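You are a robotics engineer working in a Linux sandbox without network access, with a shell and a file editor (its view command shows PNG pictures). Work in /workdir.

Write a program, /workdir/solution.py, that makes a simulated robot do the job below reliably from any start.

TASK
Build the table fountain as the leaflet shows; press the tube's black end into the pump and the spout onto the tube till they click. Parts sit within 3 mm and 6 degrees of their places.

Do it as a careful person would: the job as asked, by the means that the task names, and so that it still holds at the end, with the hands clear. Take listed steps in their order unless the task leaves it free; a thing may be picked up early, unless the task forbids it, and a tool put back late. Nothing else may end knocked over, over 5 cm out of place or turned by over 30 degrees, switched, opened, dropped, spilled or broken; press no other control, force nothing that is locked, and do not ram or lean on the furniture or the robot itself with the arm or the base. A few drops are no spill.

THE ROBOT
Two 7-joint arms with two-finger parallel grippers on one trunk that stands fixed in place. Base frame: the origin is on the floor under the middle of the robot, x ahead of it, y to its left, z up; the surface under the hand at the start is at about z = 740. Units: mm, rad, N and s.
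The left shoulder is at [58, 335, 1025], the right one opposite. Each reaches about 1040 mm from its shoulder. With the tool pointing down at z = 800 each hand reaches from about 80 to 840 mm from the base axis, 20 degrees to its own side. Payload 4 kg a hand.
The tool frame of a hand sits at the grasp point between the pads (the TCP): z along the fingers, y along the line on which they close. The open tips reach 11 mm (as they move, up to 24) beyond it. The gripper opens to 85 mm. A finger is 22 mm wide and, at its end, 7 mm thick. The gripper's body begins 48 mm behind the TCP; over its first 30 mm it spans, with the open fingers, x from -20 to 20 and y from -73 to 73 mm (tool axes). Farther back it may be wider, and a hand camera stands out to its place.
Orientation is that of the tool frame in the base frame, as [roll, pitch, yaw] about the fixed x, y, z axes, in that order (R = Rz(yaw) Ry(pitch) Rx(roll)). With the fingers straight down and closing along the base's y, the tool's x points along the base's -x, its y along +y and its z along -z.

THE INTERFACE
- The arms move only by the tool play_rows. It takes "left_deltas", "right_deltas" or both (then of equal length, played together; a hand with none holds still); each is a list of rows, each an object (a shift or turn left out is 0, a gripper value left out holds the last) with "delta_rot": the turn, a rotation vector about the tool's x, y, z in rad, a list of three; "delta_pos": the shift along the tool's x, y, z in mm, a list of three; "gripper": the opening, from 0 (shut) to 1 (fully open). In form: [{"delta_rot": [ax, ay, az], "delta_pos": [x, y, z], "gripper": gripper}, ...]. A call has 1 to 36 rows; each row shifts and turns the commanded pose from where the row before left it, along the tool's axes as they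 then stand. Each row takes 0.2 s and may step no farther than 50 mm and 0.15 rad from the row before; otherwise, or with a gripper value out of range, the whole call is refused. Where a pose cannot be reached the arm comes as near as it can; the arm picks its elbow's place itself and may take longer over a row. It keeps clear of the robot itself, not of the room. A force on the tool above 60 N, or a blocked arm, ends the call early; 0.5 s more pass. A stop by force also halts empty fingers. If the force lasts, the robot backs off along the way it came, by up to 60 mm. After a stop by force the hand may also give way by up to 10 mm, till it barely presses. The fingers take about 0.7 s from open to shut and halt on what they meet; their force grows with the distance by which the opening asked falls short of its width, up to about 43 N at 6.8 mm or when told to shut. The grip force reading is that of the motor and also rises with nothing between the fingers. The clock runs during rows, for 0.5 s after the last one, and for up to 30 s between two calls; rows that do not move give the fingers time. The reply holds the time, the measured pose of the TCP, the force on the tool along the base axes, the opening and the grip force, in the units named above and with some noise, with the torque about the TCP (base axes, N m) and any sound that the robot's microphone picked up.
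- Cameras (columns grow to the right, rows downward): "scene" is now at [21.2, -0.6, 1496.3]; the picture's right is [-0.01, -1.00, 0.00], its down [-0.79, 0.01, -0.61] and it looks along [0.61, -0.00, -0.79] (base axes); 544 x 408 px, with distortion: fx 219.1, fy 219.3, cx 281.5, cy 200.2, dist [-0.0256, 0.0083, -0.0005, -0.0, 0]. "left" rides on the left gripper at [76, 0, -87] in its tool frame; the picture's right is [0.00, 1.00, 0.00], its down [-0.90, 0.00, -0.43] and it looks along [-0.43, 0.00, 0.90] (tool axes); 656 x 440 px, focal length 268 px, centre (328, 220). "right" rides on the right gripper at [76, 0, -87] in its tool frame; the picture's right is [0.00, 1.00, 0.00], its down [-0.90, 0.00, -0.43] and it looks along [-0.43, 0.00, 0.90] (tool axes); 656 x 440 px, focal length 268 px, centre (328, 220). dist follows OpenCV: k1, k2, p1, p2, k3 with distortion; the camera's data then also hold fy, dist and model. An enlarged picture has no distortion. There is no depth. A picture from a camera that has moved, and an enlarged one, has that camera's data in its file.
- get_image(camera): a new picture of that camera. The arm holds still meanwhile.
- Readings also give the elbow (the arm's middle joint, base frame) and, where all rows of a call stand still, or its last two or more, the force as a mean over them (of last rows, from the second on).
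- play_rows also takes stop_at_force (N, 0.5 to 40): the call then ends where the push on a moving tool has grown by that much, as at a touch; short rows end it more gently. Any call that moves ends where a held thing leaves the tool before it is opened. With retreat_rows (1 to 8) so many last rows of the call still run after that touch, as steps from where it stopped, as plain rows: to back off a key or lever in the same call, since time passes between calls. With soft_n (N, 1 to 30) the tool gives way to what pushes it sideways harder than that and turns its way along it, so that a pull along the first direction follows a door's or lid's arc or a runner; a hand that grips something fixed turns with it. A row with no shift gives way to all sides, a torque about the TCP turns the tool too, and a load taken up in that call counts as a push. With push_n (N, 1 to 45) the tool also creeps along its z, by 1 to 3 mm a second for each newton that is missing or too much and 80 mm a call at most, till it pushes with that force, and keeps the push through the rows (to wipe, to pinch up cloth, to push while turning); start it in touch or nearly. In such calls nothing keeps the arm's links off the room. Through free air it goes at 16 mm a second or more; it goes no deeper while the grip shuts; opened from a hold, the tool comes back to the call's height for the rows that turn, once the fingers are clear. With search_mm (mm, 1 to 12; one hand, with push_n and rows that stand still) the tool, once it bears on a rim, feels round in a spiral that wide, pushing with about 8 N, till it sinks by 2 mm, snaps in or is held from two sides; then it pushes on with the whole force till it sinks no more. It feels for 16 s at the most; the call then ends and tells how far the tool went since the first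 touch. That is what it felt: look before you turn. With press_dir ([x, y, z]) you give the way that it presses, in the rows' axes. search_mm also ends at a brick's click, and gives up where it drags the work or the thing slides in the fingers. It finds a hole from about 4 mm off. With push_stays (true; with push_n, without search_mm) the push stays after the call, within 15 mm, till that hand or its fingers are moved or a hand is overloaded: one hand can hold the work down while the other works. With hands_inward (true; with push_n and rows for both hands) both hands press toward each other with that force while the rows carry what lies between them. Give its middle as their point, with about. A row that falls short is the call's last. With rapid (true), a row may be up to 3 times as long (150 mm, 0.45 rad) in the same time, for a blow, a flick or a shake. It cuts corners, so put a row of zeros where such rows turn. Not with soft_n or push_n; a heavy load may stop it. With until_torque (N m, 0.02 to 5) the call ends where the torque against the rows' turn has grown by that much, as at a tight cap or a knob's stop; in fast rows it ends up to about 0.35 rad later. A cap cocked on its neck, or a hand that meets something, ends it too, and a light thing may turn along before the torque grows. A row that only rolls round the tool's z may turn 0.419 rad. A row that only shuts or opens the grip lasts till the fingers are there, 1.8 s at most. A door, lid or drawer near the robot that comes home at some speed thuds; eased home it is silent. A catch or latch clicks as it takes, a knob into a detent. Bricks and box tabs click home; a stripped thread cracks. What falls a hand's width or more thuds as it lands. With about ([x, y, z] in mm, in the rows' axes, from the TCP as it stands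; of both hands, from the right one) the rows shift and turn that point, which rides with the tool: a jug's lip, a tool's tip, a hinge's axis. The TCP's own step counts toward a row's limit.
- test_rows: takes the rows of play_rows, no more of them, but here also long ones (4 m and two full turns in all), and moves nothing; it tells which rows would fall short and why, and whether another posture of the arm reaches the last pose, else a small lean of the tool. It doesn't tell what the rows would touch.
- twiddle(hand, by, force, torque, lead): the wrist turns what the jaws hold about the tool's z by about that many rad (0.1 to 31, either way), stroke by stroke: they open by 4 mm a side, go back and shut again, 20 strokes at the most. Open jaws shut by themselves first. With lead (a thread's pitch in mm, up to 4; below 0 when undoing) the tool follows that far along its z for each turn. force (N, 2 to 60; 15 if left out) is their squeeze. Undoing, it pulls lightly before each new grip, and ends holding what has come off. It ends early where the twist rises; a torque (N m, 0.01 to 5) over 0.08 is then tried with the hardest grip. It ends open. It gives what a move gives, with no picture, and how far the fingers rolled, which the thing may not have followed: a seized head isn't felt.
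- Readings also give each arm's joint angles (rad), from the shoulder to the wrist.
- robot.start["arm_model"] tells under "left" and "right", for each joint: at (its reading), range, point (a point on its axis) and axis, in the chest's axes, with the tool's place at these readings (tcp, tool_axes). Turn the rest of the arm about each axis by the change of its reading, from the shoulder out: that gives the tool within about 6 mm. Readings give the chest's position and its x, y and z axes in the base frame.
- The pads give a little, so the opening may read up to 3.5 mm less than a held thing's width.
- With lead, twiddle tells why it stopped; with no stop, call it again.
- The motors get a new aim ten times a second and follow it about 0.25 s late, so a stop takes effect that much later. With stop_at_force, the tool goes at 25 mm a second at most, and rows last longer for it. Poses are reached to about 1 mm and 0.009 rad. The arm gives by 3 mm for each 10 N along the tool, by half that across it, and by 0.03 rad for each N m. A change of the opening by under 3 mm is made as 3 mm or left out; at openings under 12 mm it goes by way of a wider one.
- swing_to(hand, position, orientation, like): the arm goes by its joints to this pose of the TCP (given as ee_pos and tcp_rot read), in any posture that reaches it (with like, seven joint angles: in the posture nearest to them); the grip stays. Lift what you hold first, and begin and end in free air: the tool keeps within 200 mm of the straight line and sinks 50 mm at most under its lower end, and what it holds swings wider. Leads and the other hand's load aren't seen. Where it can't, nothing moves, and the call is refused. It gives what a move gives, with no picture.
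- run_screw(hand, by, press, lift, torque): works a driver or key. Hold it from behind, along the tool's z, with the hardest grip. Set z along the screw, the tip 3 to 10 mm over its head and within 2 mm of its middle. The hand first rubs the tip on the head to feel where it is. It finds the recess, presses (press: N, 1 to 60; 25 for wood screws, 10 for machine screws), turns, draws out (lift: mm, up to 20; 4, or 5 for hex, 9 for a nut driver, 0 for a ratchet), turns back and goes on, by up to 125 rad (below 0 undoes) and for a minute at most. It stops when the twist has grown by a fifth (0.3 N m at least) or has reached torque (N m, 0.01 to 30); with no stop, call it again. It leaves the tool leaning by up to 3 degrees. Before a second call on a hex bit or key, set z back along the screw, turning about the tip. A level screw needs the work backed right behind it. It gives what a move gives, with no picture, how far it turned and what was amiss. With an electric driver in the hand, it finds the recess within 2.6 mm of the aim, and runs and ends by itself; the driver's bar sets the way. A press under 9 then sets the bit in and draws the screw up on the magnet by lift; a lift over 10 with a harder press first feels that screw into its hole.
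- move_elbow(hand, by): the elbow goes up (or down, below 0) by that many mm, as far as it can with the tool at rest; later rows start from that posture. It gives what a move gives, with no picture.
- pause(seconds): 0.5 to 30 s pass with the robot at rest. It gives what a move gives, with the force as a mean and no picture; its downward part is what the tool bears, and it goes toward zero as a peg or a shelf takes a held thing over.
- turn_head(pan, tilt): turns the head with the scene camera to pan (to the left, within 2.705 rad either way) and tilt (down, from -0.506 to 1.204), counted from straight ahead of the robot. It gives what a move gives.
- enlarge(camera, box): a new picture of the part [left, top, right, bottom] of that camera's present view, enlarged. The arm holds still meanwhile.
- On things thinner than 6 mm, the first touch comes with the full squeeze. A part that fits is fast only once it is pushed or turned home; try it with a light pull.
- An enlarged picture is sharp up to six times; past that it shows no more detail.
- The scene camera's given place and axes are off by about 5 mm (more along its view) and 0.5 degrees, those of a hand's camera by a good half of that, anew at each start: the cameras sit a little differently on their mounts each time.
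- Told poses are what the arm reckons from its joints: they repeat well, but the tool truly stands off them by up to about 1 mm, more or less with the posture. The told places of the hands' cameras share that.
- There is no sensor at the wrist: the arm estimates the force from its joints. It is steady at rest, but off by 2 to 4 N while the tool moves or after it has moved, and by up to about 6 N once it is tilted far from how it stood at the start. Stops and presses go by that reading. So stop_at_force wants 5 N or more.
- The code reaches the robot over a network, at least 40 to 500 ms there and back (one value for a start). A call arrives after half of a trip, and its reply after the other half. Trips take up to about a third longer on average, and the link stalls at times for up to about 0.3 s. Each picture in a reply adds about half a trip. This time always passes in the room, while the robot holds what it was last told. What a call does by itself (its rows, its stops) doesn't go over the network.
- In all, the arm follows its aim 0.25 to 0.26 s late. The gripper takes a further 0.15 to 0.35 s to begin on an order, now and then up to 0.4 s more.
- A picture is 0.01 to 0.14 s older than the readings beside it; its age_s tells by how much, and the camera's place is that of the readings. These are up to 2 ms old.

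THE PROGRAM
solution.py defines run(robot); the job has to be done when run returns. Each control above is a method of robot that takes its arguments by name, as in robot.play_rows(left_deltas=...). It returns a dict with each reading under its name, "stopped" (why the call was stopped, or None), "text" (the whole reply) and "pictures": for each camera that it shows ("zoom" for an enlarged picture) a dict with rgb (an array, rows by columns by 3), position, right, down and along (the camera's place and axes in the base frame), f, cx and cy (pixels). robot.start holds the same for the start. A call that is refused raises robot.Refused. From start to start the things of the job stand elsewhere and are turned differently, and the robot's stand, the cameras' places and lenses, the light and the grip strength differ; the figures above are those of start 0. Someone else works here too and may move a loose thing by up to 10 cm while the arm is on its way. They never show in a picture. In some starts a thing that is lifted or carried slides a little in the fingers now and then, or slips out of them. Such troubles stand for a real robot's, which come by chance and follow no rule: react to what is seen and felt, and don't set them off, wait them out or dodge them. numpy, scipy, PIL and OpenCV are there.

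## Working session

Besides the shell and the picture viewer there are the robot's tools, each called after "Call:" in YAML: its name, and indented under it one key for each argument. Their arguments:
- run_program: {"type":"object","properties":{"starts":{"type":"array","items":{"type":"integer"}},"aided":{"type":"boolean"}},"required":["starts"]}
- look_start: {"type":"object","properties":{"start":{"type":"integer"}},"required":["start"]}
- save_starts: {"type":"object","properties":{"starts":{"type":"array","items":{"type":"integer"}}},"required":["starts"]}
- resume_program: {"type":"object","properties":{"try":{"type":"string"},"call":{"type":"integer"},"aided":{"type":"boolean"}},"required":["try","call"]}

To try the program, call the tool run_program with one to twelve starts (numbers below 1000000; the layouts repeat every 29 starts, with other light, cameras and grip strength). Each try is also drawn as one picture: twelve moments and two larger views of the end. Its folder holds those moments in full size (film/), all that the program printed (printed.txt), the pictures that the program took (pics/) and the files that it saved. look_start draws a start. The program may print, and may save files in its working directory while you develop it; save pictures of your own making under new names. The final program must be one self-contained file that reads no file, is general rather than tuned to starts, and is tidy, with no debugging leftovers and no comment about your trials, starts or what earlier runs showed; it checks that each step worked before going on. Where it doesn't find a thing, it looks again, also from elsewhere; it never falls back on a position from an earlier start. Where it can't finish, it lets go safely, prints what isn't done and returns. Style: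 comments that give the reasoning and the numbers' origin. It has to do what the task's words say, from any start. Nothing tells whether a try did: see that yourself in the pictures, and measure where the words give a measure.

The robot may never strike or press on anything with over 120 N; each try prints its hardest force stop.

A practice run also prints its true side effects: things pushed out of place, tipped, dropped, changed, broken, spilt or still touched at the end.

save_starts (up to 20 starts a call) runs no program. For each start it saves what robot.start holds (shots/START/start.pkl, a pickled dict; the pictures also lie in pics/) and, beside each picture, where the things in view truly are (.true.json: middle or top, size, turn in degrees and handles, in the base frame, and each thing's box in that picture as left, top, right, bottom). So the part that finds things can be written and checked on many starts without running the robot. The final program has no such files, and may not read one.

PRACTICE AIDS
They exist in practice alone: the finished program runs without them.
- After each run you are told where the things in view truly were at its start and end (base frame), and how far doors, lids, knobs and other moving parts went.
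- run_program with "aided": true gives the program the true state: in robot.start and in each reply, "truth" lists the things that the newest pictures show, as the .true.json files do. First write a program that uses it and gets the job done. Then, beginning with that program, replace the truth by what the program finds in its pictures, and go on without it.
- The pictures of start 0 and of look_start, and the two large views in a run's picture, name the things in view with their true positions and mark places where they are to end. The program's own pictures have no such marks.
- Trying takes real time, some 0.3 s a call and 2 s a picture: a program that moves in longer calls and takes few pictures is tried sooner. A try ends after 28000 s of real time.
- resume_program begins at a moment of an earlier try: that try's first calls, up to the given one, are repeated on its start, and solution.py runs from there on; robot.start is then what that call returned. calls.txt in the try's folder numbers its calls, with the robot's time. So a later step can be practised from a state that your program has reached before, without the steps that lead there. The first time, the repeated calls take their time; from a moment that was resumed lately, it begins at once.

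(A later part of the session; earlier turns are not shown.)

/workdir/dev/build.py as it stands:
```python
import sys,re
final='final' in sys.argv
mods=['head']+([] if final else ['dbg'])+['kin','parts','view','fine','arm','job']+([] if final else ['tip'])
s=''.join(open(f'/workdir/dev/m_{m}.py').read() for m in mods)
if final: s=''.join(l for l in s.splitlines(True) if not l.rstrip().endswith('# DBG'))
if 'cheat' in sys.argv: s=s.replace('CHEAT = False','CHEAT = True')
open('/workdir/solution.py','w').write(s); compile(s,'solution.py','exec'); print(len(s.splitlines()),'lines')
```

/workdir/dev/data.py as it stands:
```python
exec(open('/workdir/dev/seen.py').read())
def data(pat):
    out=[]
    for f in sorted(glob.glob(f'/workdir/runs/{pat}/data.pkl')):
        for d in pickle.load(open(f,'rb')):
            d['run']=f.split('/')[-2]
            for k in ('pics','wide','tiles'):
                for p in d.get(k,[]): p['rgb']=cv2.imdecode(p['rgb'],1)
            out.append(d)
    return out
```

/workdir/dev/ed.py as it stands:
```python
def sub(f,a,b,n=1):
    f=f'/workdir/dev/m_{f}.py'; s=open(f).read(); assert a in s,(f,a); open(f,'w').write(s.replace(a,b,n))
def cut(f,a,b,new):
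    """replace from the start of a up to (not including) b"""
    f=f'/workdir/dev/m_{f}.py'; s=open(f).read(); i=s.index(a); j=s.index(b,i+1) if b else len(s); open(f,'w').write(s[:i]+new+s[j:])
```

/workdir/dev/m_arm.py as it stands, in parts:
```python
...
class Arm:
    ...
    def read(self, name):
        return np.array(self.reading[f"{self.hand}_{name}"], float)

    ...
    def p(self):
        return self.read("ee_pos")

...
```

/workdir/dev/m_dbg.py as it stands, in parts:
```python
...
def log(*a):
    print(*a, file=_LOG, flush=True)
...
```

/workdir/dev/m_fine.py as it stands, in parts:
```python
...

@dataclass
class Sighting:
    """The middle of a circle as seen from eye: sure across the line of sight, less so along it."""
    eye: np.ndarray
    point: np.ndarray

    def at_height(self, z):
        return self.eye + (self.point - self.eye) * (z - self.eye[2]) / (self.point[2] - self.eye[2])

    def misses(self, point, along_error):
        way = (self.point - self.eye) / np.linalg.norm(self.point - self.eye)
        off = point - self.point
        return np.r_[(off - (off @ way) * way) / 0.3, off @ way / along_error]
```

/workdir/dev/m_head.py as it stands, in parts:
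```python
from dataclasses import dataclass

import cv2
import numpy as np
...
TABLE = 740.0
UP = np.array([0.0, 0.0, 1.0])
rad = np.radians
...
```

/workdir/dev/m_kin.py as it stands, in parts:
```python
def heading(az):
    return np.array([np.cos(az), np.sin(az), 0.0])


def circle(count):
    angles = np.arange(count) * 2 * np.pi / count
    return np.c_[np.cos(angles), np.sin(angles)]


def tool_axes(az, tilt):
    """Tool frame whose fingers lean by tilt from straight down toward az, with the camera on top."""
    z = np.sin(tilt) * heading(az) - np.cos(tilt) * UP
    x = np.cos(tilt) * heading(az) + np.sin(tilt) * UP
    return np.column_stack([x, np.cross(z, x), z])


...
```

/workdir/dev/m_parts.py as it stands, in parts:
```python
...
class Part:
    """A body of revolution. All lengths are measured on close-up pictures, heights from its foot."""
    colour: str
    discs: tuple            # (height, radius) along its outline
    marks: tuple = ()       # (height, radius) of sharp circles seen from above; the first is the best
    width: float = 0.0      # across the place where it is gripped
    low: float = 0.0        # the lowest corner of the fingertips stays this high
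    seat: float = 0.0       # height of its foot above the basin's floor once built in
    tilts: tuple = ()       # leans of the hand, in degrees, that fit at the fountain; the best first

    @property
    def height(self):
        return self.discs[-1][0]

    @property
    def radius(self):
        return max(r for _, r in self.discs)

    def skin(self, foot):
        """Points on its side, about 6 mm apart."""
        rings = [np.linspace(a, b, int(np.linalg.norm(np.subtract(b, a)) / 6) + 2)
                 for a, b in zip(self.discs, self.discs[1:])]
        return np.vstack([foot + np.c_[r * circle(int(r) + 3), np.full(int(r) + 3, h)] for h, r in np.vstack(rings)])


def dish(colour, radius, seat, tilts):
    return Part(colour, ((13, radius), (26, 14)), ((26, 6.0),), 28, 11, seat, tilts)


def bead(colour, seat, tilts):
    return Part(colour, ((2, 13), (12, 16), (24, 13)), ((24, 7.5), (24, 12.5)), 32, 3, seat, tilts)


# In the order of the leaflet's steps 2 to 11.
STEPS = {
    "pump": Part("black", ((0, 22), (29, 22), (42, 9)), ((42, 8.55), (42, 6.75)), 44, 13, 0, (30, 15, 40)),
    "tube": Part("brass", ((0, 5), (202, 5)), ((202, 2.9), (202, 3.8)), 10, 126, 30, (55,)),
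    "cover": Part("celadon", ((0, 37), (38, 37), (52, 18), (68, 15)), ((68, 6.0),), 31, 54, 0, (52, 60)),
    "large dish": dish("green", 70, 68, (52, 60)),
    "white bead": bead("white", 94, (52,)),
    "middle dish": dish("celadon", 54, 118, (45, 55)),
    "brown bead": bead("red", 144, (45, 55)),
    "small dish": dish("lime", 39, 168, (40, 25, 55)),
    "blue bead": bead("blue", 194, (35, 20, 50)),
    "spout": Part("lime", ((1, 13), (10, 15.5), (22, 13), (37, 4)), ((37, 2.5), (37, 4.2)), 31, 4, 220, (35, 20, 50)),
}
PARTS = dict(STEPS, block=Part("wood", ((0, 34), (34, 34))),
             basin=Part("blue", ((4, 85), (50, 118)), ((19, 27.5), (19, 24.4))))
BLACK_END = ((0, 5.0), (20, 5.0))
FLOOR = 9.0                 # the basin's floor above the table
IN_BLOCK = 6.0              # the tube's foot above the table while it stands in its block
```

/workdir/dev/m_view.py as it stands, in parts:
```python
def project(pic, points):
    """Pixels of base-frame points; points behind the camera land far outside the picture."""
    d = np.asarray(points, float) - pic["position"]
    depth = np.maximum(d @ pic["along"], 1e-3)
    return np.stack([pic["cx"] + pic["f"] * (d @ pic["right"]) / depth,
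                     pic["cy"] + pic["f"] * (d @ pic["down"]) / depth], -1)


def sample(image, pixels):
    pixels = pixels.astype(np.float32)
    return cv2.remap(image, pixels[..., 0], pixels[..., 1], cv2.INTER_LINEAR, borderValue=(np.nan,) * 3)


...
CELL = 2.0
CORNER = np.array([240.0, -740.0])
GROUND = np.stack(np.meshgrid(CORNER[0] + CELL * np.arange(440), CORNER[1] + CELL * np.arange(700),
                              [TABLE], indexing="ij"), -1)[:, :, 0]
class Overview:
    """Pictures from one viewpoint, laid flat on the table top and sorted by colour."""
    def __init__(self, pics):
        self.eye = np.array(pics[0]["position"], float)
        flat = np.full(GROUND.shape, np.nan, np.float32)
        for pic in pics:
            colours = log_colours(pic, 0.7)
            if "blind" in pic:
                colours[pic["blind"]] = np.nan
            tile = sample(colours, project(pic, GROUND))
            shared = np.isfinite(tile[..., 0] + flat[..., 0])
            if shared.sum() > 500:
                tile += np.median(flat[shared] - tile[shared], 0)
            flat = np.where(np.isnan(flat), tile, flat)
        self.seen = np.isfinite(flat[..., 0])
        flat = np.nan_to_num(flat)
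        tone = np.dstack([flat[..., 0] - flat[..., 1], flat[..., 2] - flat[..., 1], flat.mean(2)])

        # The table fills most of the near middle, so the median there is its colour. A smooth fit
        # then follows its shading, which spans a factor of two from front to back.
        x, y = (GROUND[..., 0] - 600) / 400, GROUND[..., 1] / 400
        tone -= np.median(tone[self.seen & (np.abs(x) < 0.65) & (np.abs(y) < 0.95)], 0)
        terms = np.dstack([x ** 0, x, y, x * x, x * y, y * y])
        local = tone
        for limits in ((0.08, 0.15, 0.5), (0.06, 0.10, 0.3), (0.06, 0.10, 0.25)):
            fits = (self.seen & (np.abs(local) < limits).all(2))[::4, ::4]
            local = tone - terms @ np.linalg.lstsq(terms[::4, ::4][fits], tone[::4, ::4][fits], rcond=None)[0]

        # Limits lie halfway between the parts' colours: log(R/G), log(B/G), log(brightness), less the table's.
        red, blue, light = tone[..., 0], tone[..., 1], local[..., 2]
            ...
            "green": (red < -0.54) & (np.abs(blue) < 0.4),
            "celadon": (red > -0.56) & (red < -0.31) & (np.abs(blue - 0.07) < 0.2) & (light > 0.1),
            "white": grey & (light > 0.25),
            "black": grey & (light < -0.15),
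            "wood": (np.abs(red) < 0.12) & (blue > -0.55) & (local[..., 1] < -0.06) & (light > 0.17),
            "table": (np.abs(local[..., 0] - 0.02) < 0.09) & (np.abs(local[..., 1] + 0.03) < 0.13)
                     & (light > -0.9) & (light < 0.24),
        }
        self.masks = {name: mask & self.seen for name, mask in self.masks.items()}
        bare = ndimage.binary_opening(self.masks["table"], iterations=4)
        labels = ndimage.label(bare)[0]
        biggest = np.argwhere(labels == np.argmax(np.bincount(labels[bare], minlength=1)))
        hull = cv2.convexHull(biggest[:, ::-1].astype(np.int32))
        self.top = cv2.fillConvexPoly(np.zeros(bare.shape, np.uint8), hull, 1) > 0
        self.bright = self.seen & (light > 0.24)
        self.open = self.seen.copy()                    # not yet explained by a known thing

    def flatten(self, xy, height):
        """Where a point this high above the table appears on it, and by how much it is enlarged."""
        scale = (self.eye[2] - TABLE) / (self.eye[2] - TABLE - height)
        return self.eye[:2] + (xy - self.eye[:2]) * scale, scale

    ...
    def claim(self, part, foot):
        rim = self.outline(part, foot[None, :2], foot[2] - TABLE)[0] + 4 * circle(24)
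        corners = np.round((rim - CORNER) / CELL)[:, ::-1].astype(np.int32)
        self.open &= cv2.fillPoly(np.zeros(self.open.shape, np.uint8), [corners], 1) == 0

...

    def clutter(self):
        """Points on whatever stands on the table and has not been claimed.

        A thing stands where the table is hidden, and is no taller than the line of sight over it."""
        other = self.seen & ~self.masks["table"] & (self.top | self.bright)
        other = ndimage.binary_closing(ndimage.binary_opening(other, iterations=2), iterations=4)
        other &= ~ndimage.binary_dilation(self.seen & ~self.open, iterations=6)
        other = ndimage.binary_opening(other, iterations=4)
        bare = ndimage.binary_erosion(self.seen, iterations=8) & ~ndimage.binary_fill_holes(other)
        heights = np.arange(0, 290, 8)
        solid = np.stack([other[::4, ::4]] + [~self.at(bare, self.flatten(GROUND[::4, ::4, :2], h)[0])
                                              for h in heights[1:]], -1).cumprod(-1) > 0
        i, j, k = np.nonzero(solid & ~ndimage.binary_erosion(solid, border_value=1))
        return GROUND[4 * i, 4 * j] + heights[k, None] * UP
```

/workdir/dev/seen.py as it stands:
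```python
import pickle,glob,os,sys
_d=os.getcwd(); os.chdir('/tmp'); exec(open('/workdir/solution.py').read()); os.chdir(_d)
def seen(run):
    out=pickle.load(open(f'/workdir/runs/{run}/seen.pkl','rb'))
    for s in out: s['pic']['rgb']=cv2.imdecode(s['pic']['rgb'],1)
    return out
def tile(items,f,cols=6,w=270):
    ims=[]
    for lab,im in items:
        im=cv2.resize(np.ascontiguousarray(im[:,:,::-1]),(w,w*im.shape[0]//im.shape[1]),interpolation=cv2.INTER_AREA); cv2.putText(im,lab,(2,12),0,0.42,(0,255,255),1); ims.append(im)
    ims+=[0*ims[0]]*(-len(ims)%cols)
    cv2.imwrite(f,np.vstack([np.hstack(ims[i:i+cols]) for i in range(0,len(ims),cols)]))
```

View /tmp/a.png

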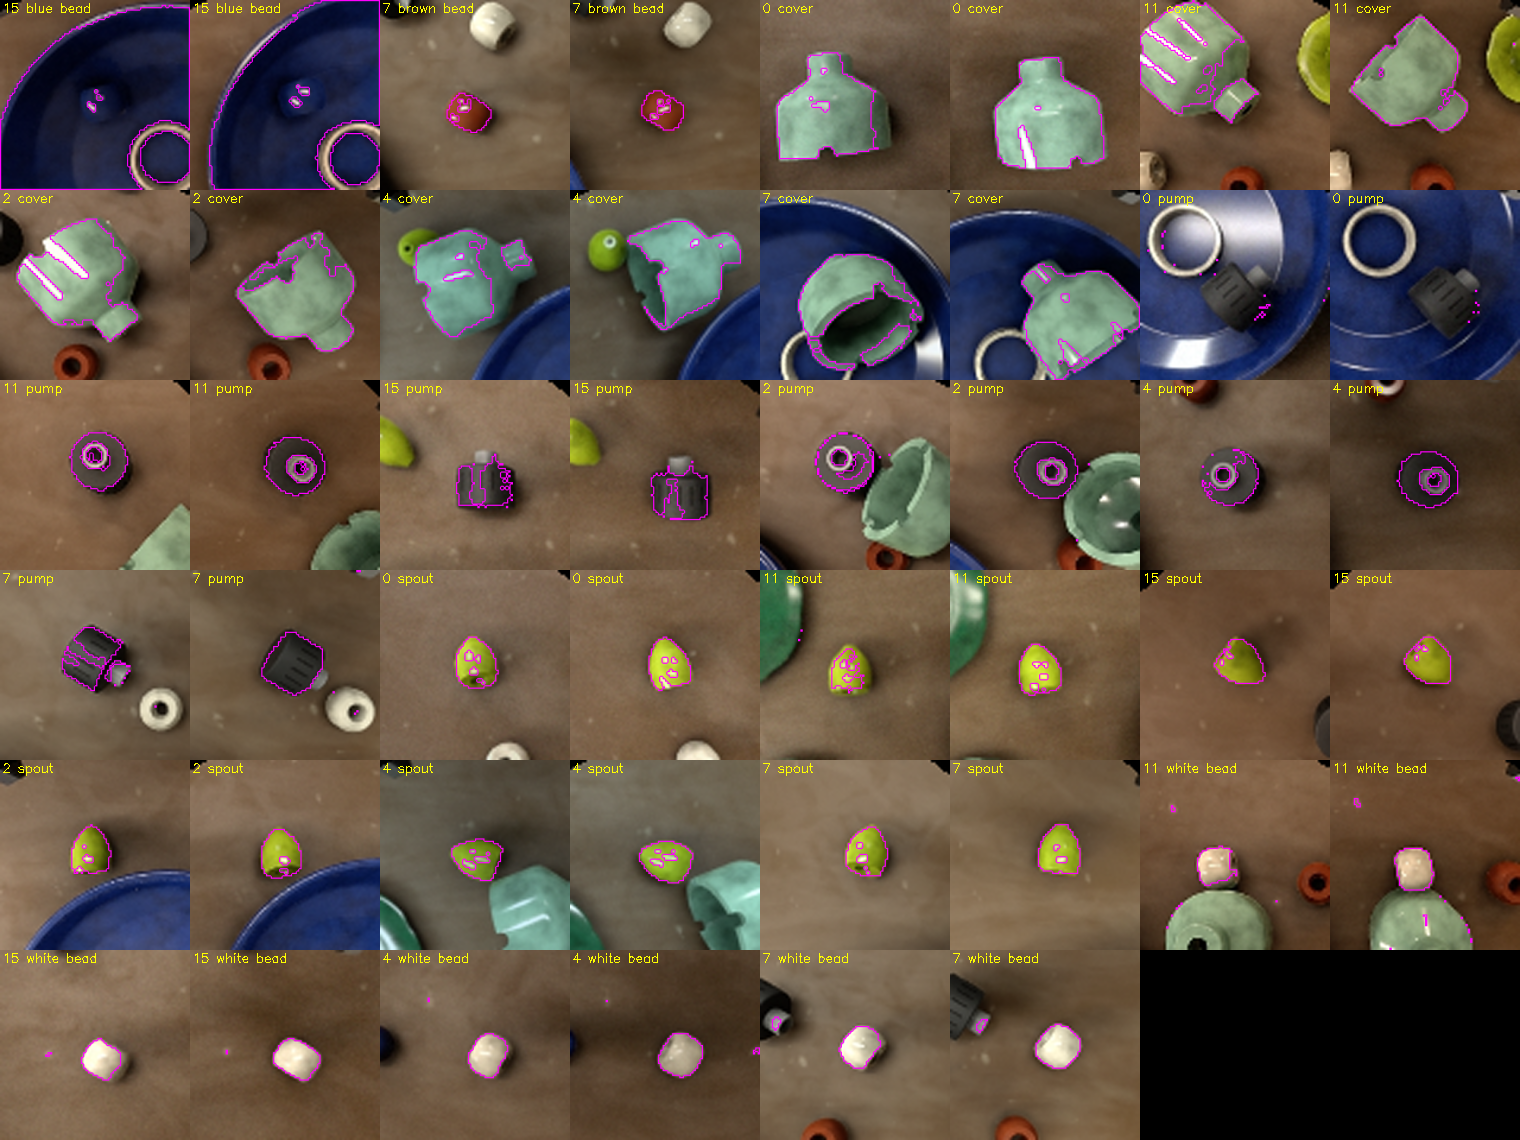

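```bash
cd /workdir && python3 - <<'EOF'
exec(open('/workdir/dev/ed.py').read())
sub('view','''        self.open = self.seen.copy()  ''','''        self.tone, self.local = tone, local  # DBG
        self.open = self.seen.copy()  ''')
EOF
python3 dev/build.py; cat > /tmp/t1.py <<'EOF'
exec(open('/workdir/dev/data.py').read())
D=[d for d in data('013_*') if d['kind']=='hand']
D.sort(key=lambda d:d['name'])
items=[]
for d in D:
    if (d['run'][9:],d['name']) not in [('0','pump'),('15','pump'),('7','pump'),('0','cover'),('7','cover'),('2','cover'),('11','white bead'),('15','white bead'),('15','blue bead'),('11','spout')]: continue
    pic=dict(d['wide'][0]); pic['rgb']=pic['rgb'][:275]
    v=Overview([pic])
    i,j=((v.flatten(d['point'][:2],15)[0]-CORNER)/CELL).astype(int)
    flat=np.nan_to_num(sample(pic['rgb'].astype(np.float32),project(pic,GROUND))).astype(np.uint8)
    c=lambda a: a[max(i-35,0):i+35,j-35:j+35]
    items.append((d['name'],cv2.resize(c(flat),(280,280),interpolation=0)))
    for k,(lo,hi) in enumerate([(-.6,.2),(-.4,1.2),(-1.5,1)]):
        a=np.clip((c((v.tone if k<2 else v.local)[...,k])-lo)/(hi-lo),0,1)
        items.append((f'{lo} {hi}',cv2.resize(cv2.applyColorMap((a*255).astype(np.uint8),cv2.COLORMAP_JET)[...,::-1],(280,280),interpolation=0)))
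tile(items,'/tmp/a.png',cols=8,w=190)
EOF
python3 /tmp/t1.py
```

```text
979 lines
```

View /tmp/a.png

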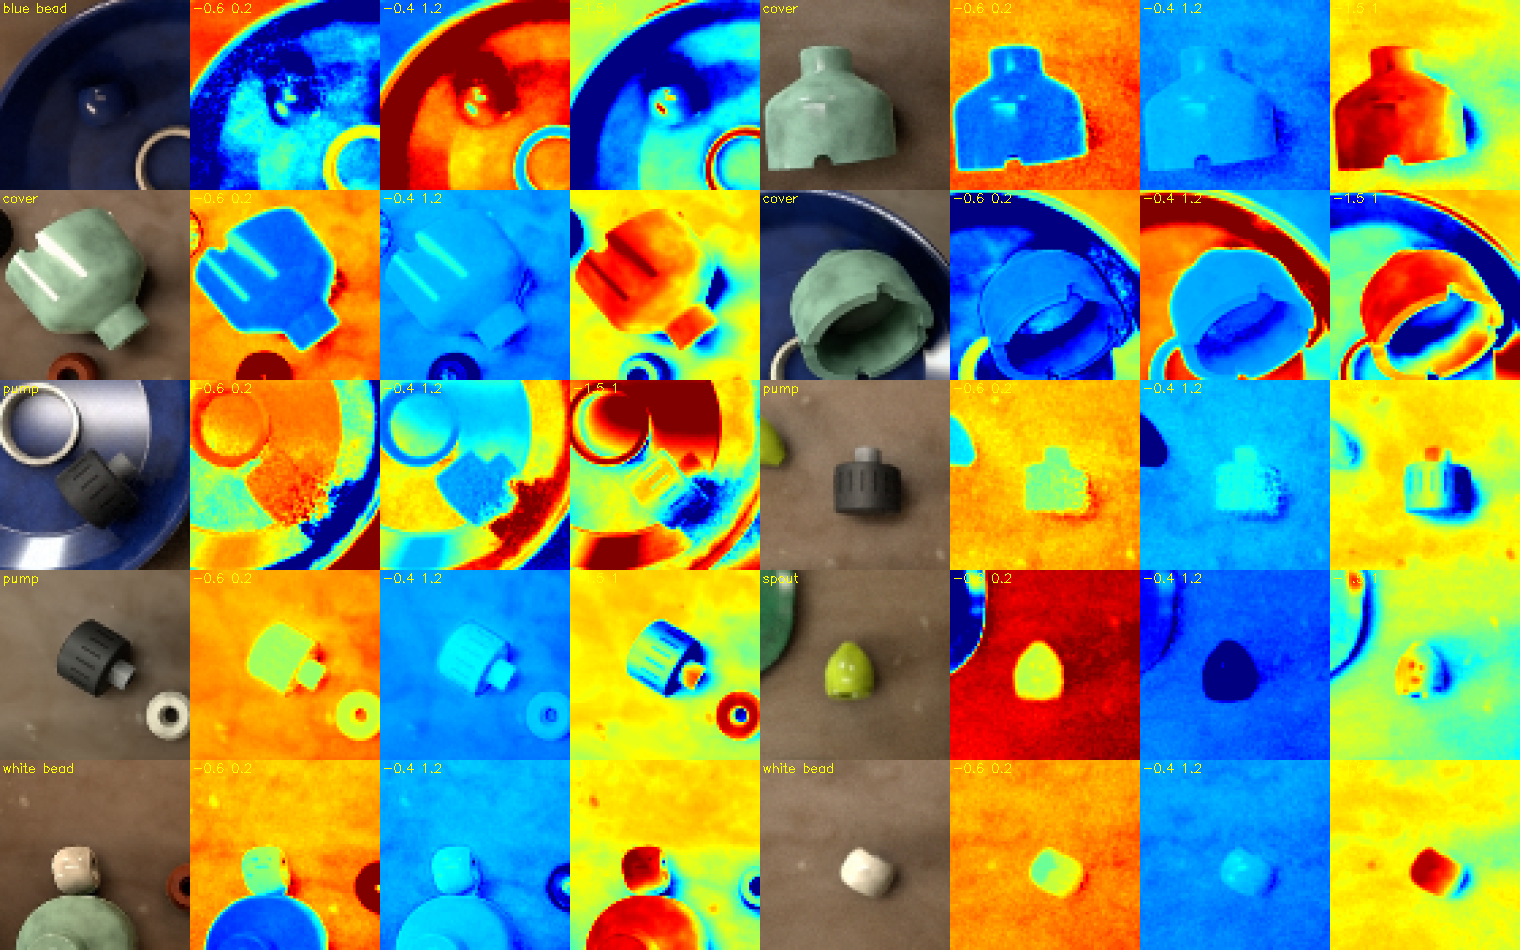

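```bash
cd /workdir && python3 - <<'EOF'
exec(open('/workdir/dev/ed.py').read())
sub('view','''        # The table fills most of the near middle, so the median there is its colour. A smooth fit
        # then follows its shading, which spans a factor of two from front to back.''','''        # Blue things aside, the table fills most of the near middle, so the median there is its colour.
        # A smooth fit then follows its shading, which spans a factor of two from front to back.''')
sub('view','''tone[self.seen & (np.abs(x) < 0.65) & (np.abs(y) < 0.95)], 0)''','''tone[self.seen & (np.abs(x) < 0.65) & (np.abs(y) < 0.95) & (tone[..., 1] < tone[..., 0])], 0)''')
sub('view','''            if "blind" in pic:
                colours[pic["blind"]] = np.nan
''','')
sub('view','''        self.masks = {name: mask & self.seen for name, mask in self.masks.items()}
''','''        self.masks = {name: mask & self.seen for name, mask in self.masks.items()}
        # For whole outlines, the shaded sides and the pump's grey socket must count too.
        self.whole = dict(self.masks, black=grey & self.seen & (light < 0.45), white=grey & self.seen & (light > -0.1),
                          celadon=self.seen & (red > -0.6) & (red < -0.27) & (np.abs(blue - 0.03) < 0.25))
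''')
sub('view','''    def clutter(self):''','''    def patches(self, part):
        """The points of each unexplained patch of the part's colour that is large enough; the largest first."""
        mask = ndimage.binary_closing(self.whole[part.colour] & self.open)
        labels, count = ndimage.label(ndimage.binary_opening(mask))
        areas = np.bincount(labels.ravel())[1:] * CELL ** 2
        return [GROUND[labels == k + 1][:, :2] for k in np.argsort(-areas) if areas[k] > 0.6 * part.radius * part.height]

    def clutter(self):''')
sub('parts','''    def skin(self, foot):
        """Points on its side, about 6 mm apart."""
        rings = [np.linspace(a, b, int(np.linalg.norm(np.subtract(b, a)) / 6) + 2)
                 for a, b in zip(self.discs, self.discs[1:])]
        return np.vstack([foot + np.c_[r * circle(int(r) + 3), np.full(int(r) + 3, h)] for h, r in np.vstack(rings)])
''','''    @cached_property
    def shell(self):
        rings = [np.linspace(a, b, int(np.linalg.norm(np.subtract(b, a)) / 6) + 2)
                 for a, b in zip(self.discs, self.discs[1:])]
        return np.vstack([np.c_[r * circle(int(r) + 8), np.full(int(r) + 8, h)] for h, r in np.vstack(rings)])

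    def skin(self, foot, az=0.0, lean=0.0):
        """Points on its side, at most 6 mm apart, when its top leans toward az."""
        return foot + self.shell @ tool_axes(az, np.pi - lean).T
''')
sub('head','from dataclasses import dataclass\n','from dataclasses import dataclass\nfrom functools import cached_property\n')
open('/workdir/dev/m_fine.py','a').write('''

@dataclass
class Lie:
    """How a thing rests: its foot, and by how much its top leans toward az."""
    foot: np.ndarray
    az: float = 0.0
    lean: float = 0.0

    @property
    def axis(self):
        return np.sin(self.lean) * heading(self.az) + np.cos(self.lean) * UP


def fit_lie(part, views, near):
    """The lie whose silhouettes are as wide, in 24 directions, as the part's patch in each view.

    Also gives the share of these widths that fit within 3 mm."""
    ways, outlines = circle(24), []
    for view in views:
        patches = view.patches(part)
        if patches:
            patch = min(patches, key=lambda xy: np.linalg.norm(xy - view.flatten(near[:2], near[2] - TABLE)[0], axis=1).mean())
            outlines.append((view, (patch @ ways.T).max(0) + CELL / 4))
    if len(outlines) < 2:
        return None, 0.0

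    def lie(x):
        az, lean = x[3] + np.pi * (np.sin(x[4]) < 0), np.arccos(np.cos(x[4]))
        return Lie(x[:3] - Lie(x[:3], az, lean).axis * part.height / 2, az, lean)

    def misses(x):
        points = part.skin(*vars(lie(x)).values())
        return np.concatenate([(view.flatten(points[:, :2], points[:, 2:] - TABLE)[0] @ ways.T).max(0) - reach
                               for view, reach in outlines])
    starts = [(0, 0.2), (0, 2.9)] + [(az, 1.7) for az in np.arange(8) * np.pi / 4]
    fit = min((least_squares(misses, np.r_[near, start], loss="soft_l1", x_scale=[1, 1, 1, 0.05, 0.05], max_nfev=30)
               for start in starts), key=lambda fit: fit.cost)
    return lie(fit.x), np.sum(np.abs(fit.fun) < 3) / (24 * len(views))
''')
EOF
python3 dev/build.py; cat > /tmp/t2.py <<'EOF'
exec(open('/workdir/dev/data.py').read())
import time
D=[d for d in data(sys.argv[1]) if d['kind']=='hand']
D.sort(key=lambda d:d['name'])
items=[]
for d in D:
    name=d['name']; part=PARTS[name]
    if name=='tube': continue
    views=[Overview([dict(p,rgb=p['rgb'][:275])]) for p in d['wide']]
    b=np.r_[d['true']['basin']['centre'][:2],740.]
    for v in views: v.claim(Part('white',((9,25),(19,25))),b)
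    t=time.time(); lie,share=fit_lie(part,views,d['point']); t=time.time()-t
    T=d['true'][name]
    if lie is None: print(d['run'],name,'none'); continue
    c=lie.foot+lie.axis*part.height/2
    print(d['run'][9:],name,f"share {share:.2f} lean {np.degrees(lie.lean):.0f} true {T['tilt']}",np.round(c-T['centre'],1),f'{t:.1f}s')
    if T['tilt'] in (0,180) and share>0.8: continue
    pic=d['pics'][1]; im=pic['rgb'].copy()
    for u in project(pic,part.skin(lie.foot,lie.az,lie.lean)): cv2.circle(im,tuple(u.astype(int)),2,(255,0,255),-1)
    items.append((f"{d['run'][9:]} {name}",im))
tile(items,'/tmp/a.png',cols=6,w=260)
EOF
python3 /tmp/t2.py '013_*'
```

```text
1031 lines
0 blue bead share 1.00 lean 5 true 180 [-1.1 -2.5  5.2] 0.2s
11 blue bead share 1.00 lean 169 true 0 [-0.5 -2.6  4. ] 0.2s
15 blue bead share 0.07 lean 140 true 90 [ -6.6   2.9 119. ] 0.2s
2 blue bead share 0.67 lean 5 true 0 [ 1.2 -1.   7. ] 0.1s
4 blue bead share 1.00 lean 175 true 180 [ 0.1 -2.   2.7] 0.2s
11 brown bead share 0.99 lean 139 true 0 [-2.3  2.   0.9] 0.1s
15 brown bead share 0.67 lean 12 true 0 [2.5 0.1 2.6] 0.1s
2 brown bead share 0.69 lean 71 true 0 [ 3.4  1.5 -0.2] 0.2s
4 brown bead share 0.67 lean 15 true 180 [-0.3 -1.2 -1.2] 0.1s
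7 brown bead share 1.00 lean 87 true 90 [-0.5 -0.5  1. ] 0.2s
0 cover share 0.92 lean 91 true 92 [ 0.6 -1.4  0.3] 0.2s
11 cover share 0.97 lean 92 true 92 [-0.9 -2.9 -0.2] 0.3s
15 cover share 0.93 lean 176 true 0 [  4.    1.9 -33.7] 0.3s
2 cover share 0.97 lean 89 true 92 [ 0.7 -0.1  2.8] 0.2s
4 cover share 1.00 lean 91 true 92 [ 0.1 -1.  -7. ] 0.2s
7 cover share 0.71 lean 122 true 122 [ 0.3  0.2 -2.7] 0.2s
0 pump share 0.81 lean 174 true 91 [ 1.1 -3.6 -6.8] 0.2s
11 pump share 0.81 lean 5 true 0 [-1.1 -2.4 -0.6] 0.2s
15 pump share 0.81 lean 172 true 91 [ 5.7 -2.9 -6.7] 0.2s
2 pump share 0.82 lean 6 true 0 [ 1.2 -0.4  4.4] 0.2s
4 pump share 0.83 lean 7 true 0 [-0.3 -1.2 -0.7] 0.2s
7 pump share 0.89 lean 85 true 91 [ 0.4 -0.3 -0.4] 0.2s
0 spout share 1.00 lean 104 true 107 [-1.8 -1.2  2.1] 0.2s
11 spout share 1.00 lean 105 true 107 [-1.2  1.7  0.4] 0.2s
15 spout share 1.00 lean 104 true 107 [-0.1 -3.1  1.6] 0.2s
2 spout share 1.00 lean 113 true 107 [ 0.8  0.3 -2.7] 0.2s
4 spout share 0.96 lean 85 true 87 [-0.2  1.1 -3.6] 0.2s
7 spout share 0.99 lean 110 true 107 [ 0.  -0.7  3. ] 0.1s
0 white bead share 1.00 lean 42 true 0 [-2.9 -2.1  7.6] 0.2s
11 white bead share 1.00 lean 33 true 90 [-2.2 -2.1  3.6] 0.2s
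15 white bead share 1.00 lean 33 true 90 [ 1.8 -0.5  4.6] 0.2s
4 white bead share 0.96 lean 40 true 90 [-0.8 -1.5  2.3] 0.2s
7 white bead share 1.00 lean 96 true 90 [-1.4 -2.1  6. ] 0.2s
```

View /tmp/a.png

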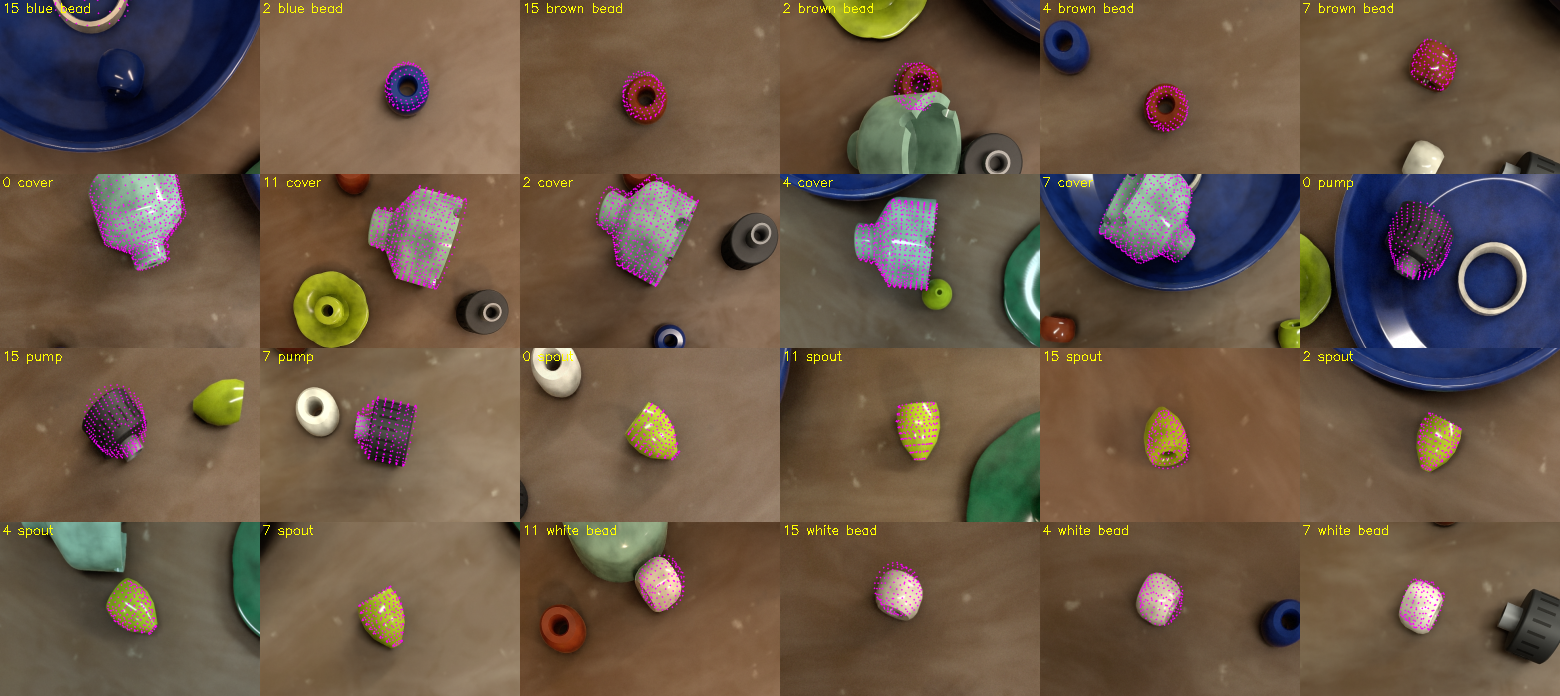

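```bash
cd /workdir && cat > /tmp/t1.py <<'EOF'
exec(open('/workdir/dev/data.py').read())
D=[d for d in data('013_*') if d['kind']=='hand']
items=[]
for d in D:
    if (d['run'][9:],d['name']) not in [('0','pump'),('15','pump'),('2','blue bead'),('15','brown bead'),('4','brown bead'),('11','white bead'),('15','white bead'),('4','white bead')]: continue
    for k in range(3):
        pic=dict(d['wide'][k]); pic['rgb']=pic['rgb'][:275]
        v=Overview([pic])
        i,j=((v.flatten(d['point'][:2],15)[0]-CORNER)/CELL).astype(int)
        flat=np.nan_to_num(sample(pic['rgb'].astype(np.float32),project(pic,GROUND))).astype(np.uint8)
        m=v.whole[PARTS[d['name']].colour]
        c=lambda a: a[max(i-30,0):i+30,j-30:j+30]
        f=cv2.resize(c(flat),(300,300),interpolation=cv2.INTER_CUBIC); mm=cv2.resize(c(m).astype(np.uint8),(300,300),interpolation=0)
        f[(mm>0)^(ndimage.binary_erosion(mm,iterations=1))]=(255,0,255)
        items.append((f"{d['run'][9:]} {d['name']}",f))
tile(items,'/tmp/a.png',cols=6,w=250)
EOF
python3 /tmp/t1.py
```

```text
(no output)
```

View /tmp/a.png

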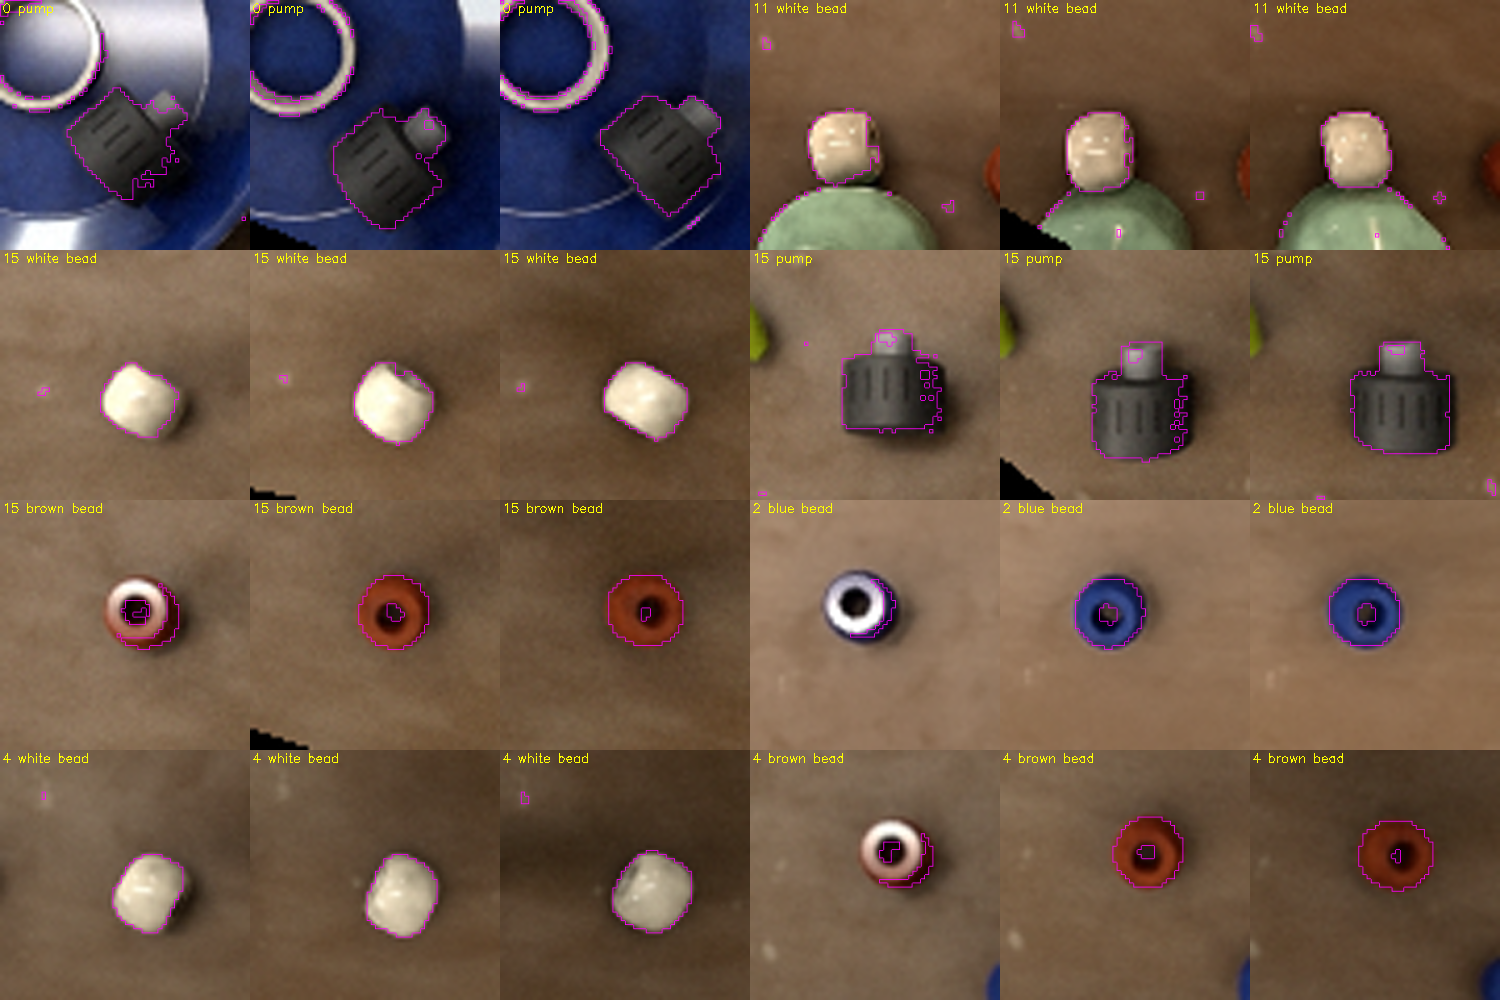

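```bash
cd /workdir && python3 - <<'EOF'
exec(open('/workdir/dev/ed.py').read())
sub('parts','''    tilts: tuple = ()       # leans of the hand, in degrees, that fit at the fountain; the best first
''','''    tilts: tuple = ()       # leans of the hand, in degrees, that fit at the fountain; the best first
    rests: tuple = ()       # leans, in degrees, at which its outline lets it lie when it has fallen over
    waist: tuple = ()       # (height, width) at which it is then picked up
''')
cut('parts','def dish(','PARTS = dict','''def dish(colour, radius, seat, tilts):
    return Part(colour, ((0, 14), (13, radius), (26, 14)), ((26, 6.0),), 28, 11, seat, tilts)


def bead(colour, seat, tilts):
    discs = (0, 12), (6, 15), (12, 16), (18, 15), (24, 12)
    return Part(colour, discs, ((24, 7.5), (24, 12.5)), 32, 3, seat, tilts, (90,), (12, 32))


# In the order of the leaflet's steps 2 to 11.
STEPS = {
    "pump": Part("black", ((0, 22), (29, 22), (30, 9), (42, 9)), ((42, 8.55), (42, 6.75)),
                 44, 13, 0, (30, 40, 15), (90,), (16, 44)),
    "tube": Part("brass", ((0, 5), (202, 5)), ((202, 2.9), (202, 3.8)), 10, 126, 30, (55,), (78, 90, 102), (145, 10)),
    "cover": Part("celadon", ((0, 36), (38, 37), (54, 16), (68, 15)), ((68, 6.0),),
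                  31, 54, 0, (52, 60), (92, 123), (26, 74)),
    "large dish": dish("green", 70, 68, (52, 60)),
    "white bead": bead("white", 94, (52,)),
    "middle dish": dish("celadon", 54, 118, (45, 55)),
    "brown bead": bead("red", 144, (45, 55)),
    "small dish": dish("lime", 39, 168, (40, 25, 55)),
    "blue bead": bead("blue", 194, (35, 20, 50)),
    "spout": Part("lime", ((0, 12), (10, 15.5), (22, 13), (37, 4)), ((37, 2.5), (37, 4.2)),
                  31, 4, 220, (35, 20, 50), (87, 107), (12, 31)),
}
''')
cut('fine','def fit_lie',None,'''def fit_lie(part, views, near):
    """The lie whose silhouettes reach as far, in 24 directions, as the part's patch in each view.

    Also gives the share of these reaches that fit within 3 mm."""
    ways, outlines = circle(24), []
    for view in views:
        expected = view.flatten(near[:2], part.radius)[0]
        patches = sorted(view.patches(part), key=lambda patch: np.linalg.norm(patch.mean(0) - expected))
        if patches:
            outlines.append((view, (patches[0] @ ways.T).max(0) + CELL / 2))
    if len(outlines) < 2:
        return None, 0.0

    def misses(x, rest):
        points = part.skin(x[:3], x[3], x[4])
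        reaches = [(view.flatten(points[:, :2], points[:, 2:] - TABLE)[0] @ ways.T).max(0) - reach
                   for view, reach in outlines]
        return np.r_[np.concatenate(reaches), points[:, 2].min() - near[2], (x[4] - rest) / rad(1)]
    fits = []
    for az, rest in [(0, 0)] + [(rad(az), rad(rest)) for az in range(0, 360, 45) for rest in part.rests]:
        start = np.r_[near + part.radius * UP - Lie(near, az, rest).axis * part.height / 2, az, rest]
        fits.append(least_squares(misses, start, args=(rest,), loss="soft_l1", x_scale=[1, 1, 1, 0.05, 0.05], max_nfev=30))
    fit = min(fits, key=lambda fit: fit.cost)
    log('  lie costs', np.sort([f.cost for f in fits]).round(), fit.fun[:-2].mean())  # DBG
    return Lie(fit.x[:3], *fit.x[3:]), np.mean(np.abs(fit.fun) < 3)
''')
EOF
python3 dev/build.py; sed -i "s/fit_lie(part,views,d\['point'\])/fit_lie(part,views,np.r_[d['point'][:2],749 if np.linalg.norm(d['point'][:2]-b[:2])<110 else 740])/; s/^import time/import time; log=lambda *a: print('   ',*a[1:],end=' ')/" /tmp/t2.py; python3 /tmp/t2.py '013_*' | sed 's/  */ /g' | cut -c1-170
```

```text
1037 lines
 [17. 24. 26. 27. 27. 28. 28. 28. 30.] -0.22243501749972872 0 blue bead share 0.99 lean 0 true 180 [-1. -2.6 6.1] 0.2s
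 [23. 30. 30. 31. 31. 32. 35. 35. 36.] -0.2719783596207351 11 blue bead share 0.99 lean 0 true 0 [-0.3 -2.7 3.3] 0.1s
 [6462. 6463. 6469. 6472. 6476. 6476. 6478. 6480. 6521.] -85.25619463097122 15 blue bead share 0.08 lean 93 true 90 [ -7.6 2.7 117.3] 0.2s
 [14. 17. 17. 17. 18. 19. 20. 23. 23.] -0.31556092178090167 2 blue bead share 0.98 lean -0 true 0 [ 1.4 -1. 7.3] 0.1s
 [11. 24. 25. 26. 28. 28. 28. 28. 31.] -0.08831712064099412 4 blue bead share 1.00 lean -0 true 180 [ 0.1 -2. 2.1] 0.2s
 [49. 53. 53. 53. 55. 56. 56. 57. 62.] -0.9184951613985832 11 brown bead share 0.96 lean 0 true 0 [-2.1 1.6 0.9] 0.2s
 [16. 18. 19. 20. 20. 20. 20. 22. 22.] -0.6215547701683309 15 brown bead share 0.98 lean 0 true 0 [2.7 0.2 4.4] 0.2s
 [215. 217. 217. 217. 218. 218. 222. 222. 233.] 2.0172717494685006 2 brown bead share 0.69 lean 0 true 0 [3. 0.9 1. ] 0.2s
 [15. 21. 21. 22. 23. 23. 23. 23. 25.] -0.7256696289024821 4 brown bead share 1.00 lean 0 true 180 [-0.3 -0.9 0.7] 0.1s
 [21. 21. 21. 21. 42. 46. 46. 46. 57.] -0.18529245395131452 7 brown bead share 1.00 lean 89 true 90 [ 0.3 -1.1 1.3] 0.1s
 [ 77. 77. 77. 107. 107. 107. 155. 155. 160. 178. 178. 182. 190. 192. 217. 220. 256.] 0.7508092800929801 0 cover share 0.92 lean 92 true 92 [ 0.8 -1.3 2. ] 0.4s
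 [ 34. 62. 160. 161. 161. 161. 161. 161. 161. 178. 178. 178. 179. 180. 180. 232. 275.] 0.36072375343163976 11 cover share 1.00 lean 93 true 92 [-1.1 -3.1 1.5] 0.5s
 [ 22. 105. 134. 137. 138. 145. 146. 150. 158. 191. 192. 195. 203. 209. 212. 212. 229.] 0.26850197205018 15 cover share 0.97 lean -0 true 0 [ 2.6 2.1 -2.5] 0.5s
 [ 34. 34. 34. 64. 64. 149. 149. 149. 154. 154. 154. 158. 180. 180. 202. 207. 235.] 0.2769900114421451 2 cover share 0.97 lean 91 true 92 [ 0.2 -0.3 4.6] 0.4s
 [ 30. 30. 59. 59. 132. 132. 138. 139. 142. 142. 142. 144. 152. 153. 153. 231. 420.] 0.0043961899406028924 4 cover share 0.99 lean 92 true 92 [ 0.1 -1.4 -4.9] 0.4s
 [182. 182. 210. 250. 250. 266. 267. 271. 273. 273. 278. 284. 284. 291. 297. 306. 315.] 2.366879352970093 7 cover share 0.74 lean 123 true 122 [ 0.3 0.2 -1. ] 0.4s
 [100. 100. 100. 116. 143. 144. 146. 152. 187.] 1.7458531168039715 0 pump share 0.80 lean 90 true 91 [-2.3 -1.6 0.2] 0.2s
 [ 62. 155. 156. 157. 158. 159. 161. 162. 162.] 1.1882753879938603 11 pump share 0.85 lean -2 true 0 [-1.1 -2.4 0.7] 0.2s
 [ 89. 89. 97. 126. 132. 132. 134. 147. 176.] 1.5984693706474051 15 pump share 0.81 lean 89 true 91 [ 2.6 -1.7 -0.3] 0.2s
 [ 72. 162. 164. 164. 165. 166. 167. 168. 173.] 1.2890637894097665 2 pump share 0.85 lean -3 true 0 [ 1.2 -0.3 5.4] 0.2s
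 [ 60. 144. 147. 149. 149. 152. 155. 161. 167.] 1.113744058707329 4 pump share 0.91 lean -2 true 0 [-0.4 -1.1 0.7] 0.2s
 [ 50. 50. 80. 101. 107. 112. 120. 136. 154.] 0.9525940555142773 7 pump share 0.99 lean 88 true 91 [ 0.4 -0.4 0.9] 0.1s
 [ 44. 44. 44. 47. 47. 47. 110. 111. 111. 112. 112. 114. 114. 114. 192. 193. 194.] -0.985038877270938 0 spout share 0.99 lean 107 true 107 [-2.1 -1.2 2.5] 0.2s
 [ 47. 47. 47. 55. 55. 55. 111. 113. 113. 113. 115. 116. 116. 119. 119. 193. 213.] -1.1094154463439891 11 spout share 0.97 lean 107 true 107 [-1.6 1.7 1.2] 0.3s
 [ 48. 48. 48. 50. 50. 50. 112. 112. 113. 114. 116. 117. 118. 118. 118. 118. 200.] -1.1216462233721751 15 spout share 1.00 lean 106 true 107 [ 0.1 -3. 2.2] 0.2s
 [ 39. 39. 39. 54. 54. 54. 108. 108. 109. 115. 115. 117. 117. 118. 121. 121. 177.] -0.686119890530515 2 spout share 1.00 lean 107 true 107 [ 0.7 0.4 -1.7] 0.2s
 [ 47. 47. 48. 48. 59. 59. 59. 112. 112. 113. 113. 113. 119. 119. 127. 201. 216.] -1.031331259133705 4 spout share 0.96 lean 87 true 87 [-0.3 0.9 -2. ] 0.2s
 [ 38. 38. 38. 51. 51. 51. 110. 112. 112. 112. 112. 112. 115. 117. 117. 184. 189.] -0.7728900896752258 7 spout share 0.97 lean 107 true 107 [-0. -0.7 3. ] 0.2s
 [63. 64. 64. 69. 69. 69. 70. 74. 74.] -1.2935207078562172 0 white bead share 0.89 lean 90 true 0 [-2.2 -2. 9. ] 0.1s
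 [38. 38. 38. 38. 38. 52. 52. 52. 56.] -0.641950734832839 11 white bead share 0.97 lean 89 true 90 [-1.7 -1.8 4.9] 0.2s
 [38. 38. 38. 38. 50. 50. 50. 59. 77.] -0.853808196076105 15 white bead share 0.99 lean 90 true 90 [2.1 0.2 6.1] 0.2s
 [53. 53. 53. 53. 53. 73. 73. 73. 82.] -0.9802485992514653 4 white bead share 0.93 lean 92 true 90 [-0.3 -2. 4. ] 0.2s
 [43. 43. 43. 43. 43. 65. 67. 67. 69.] -0.7383131667242617 7 white bead share 0.99 lean 89 true 90 [-0.8 -1.2 6.2] 0.2s
```

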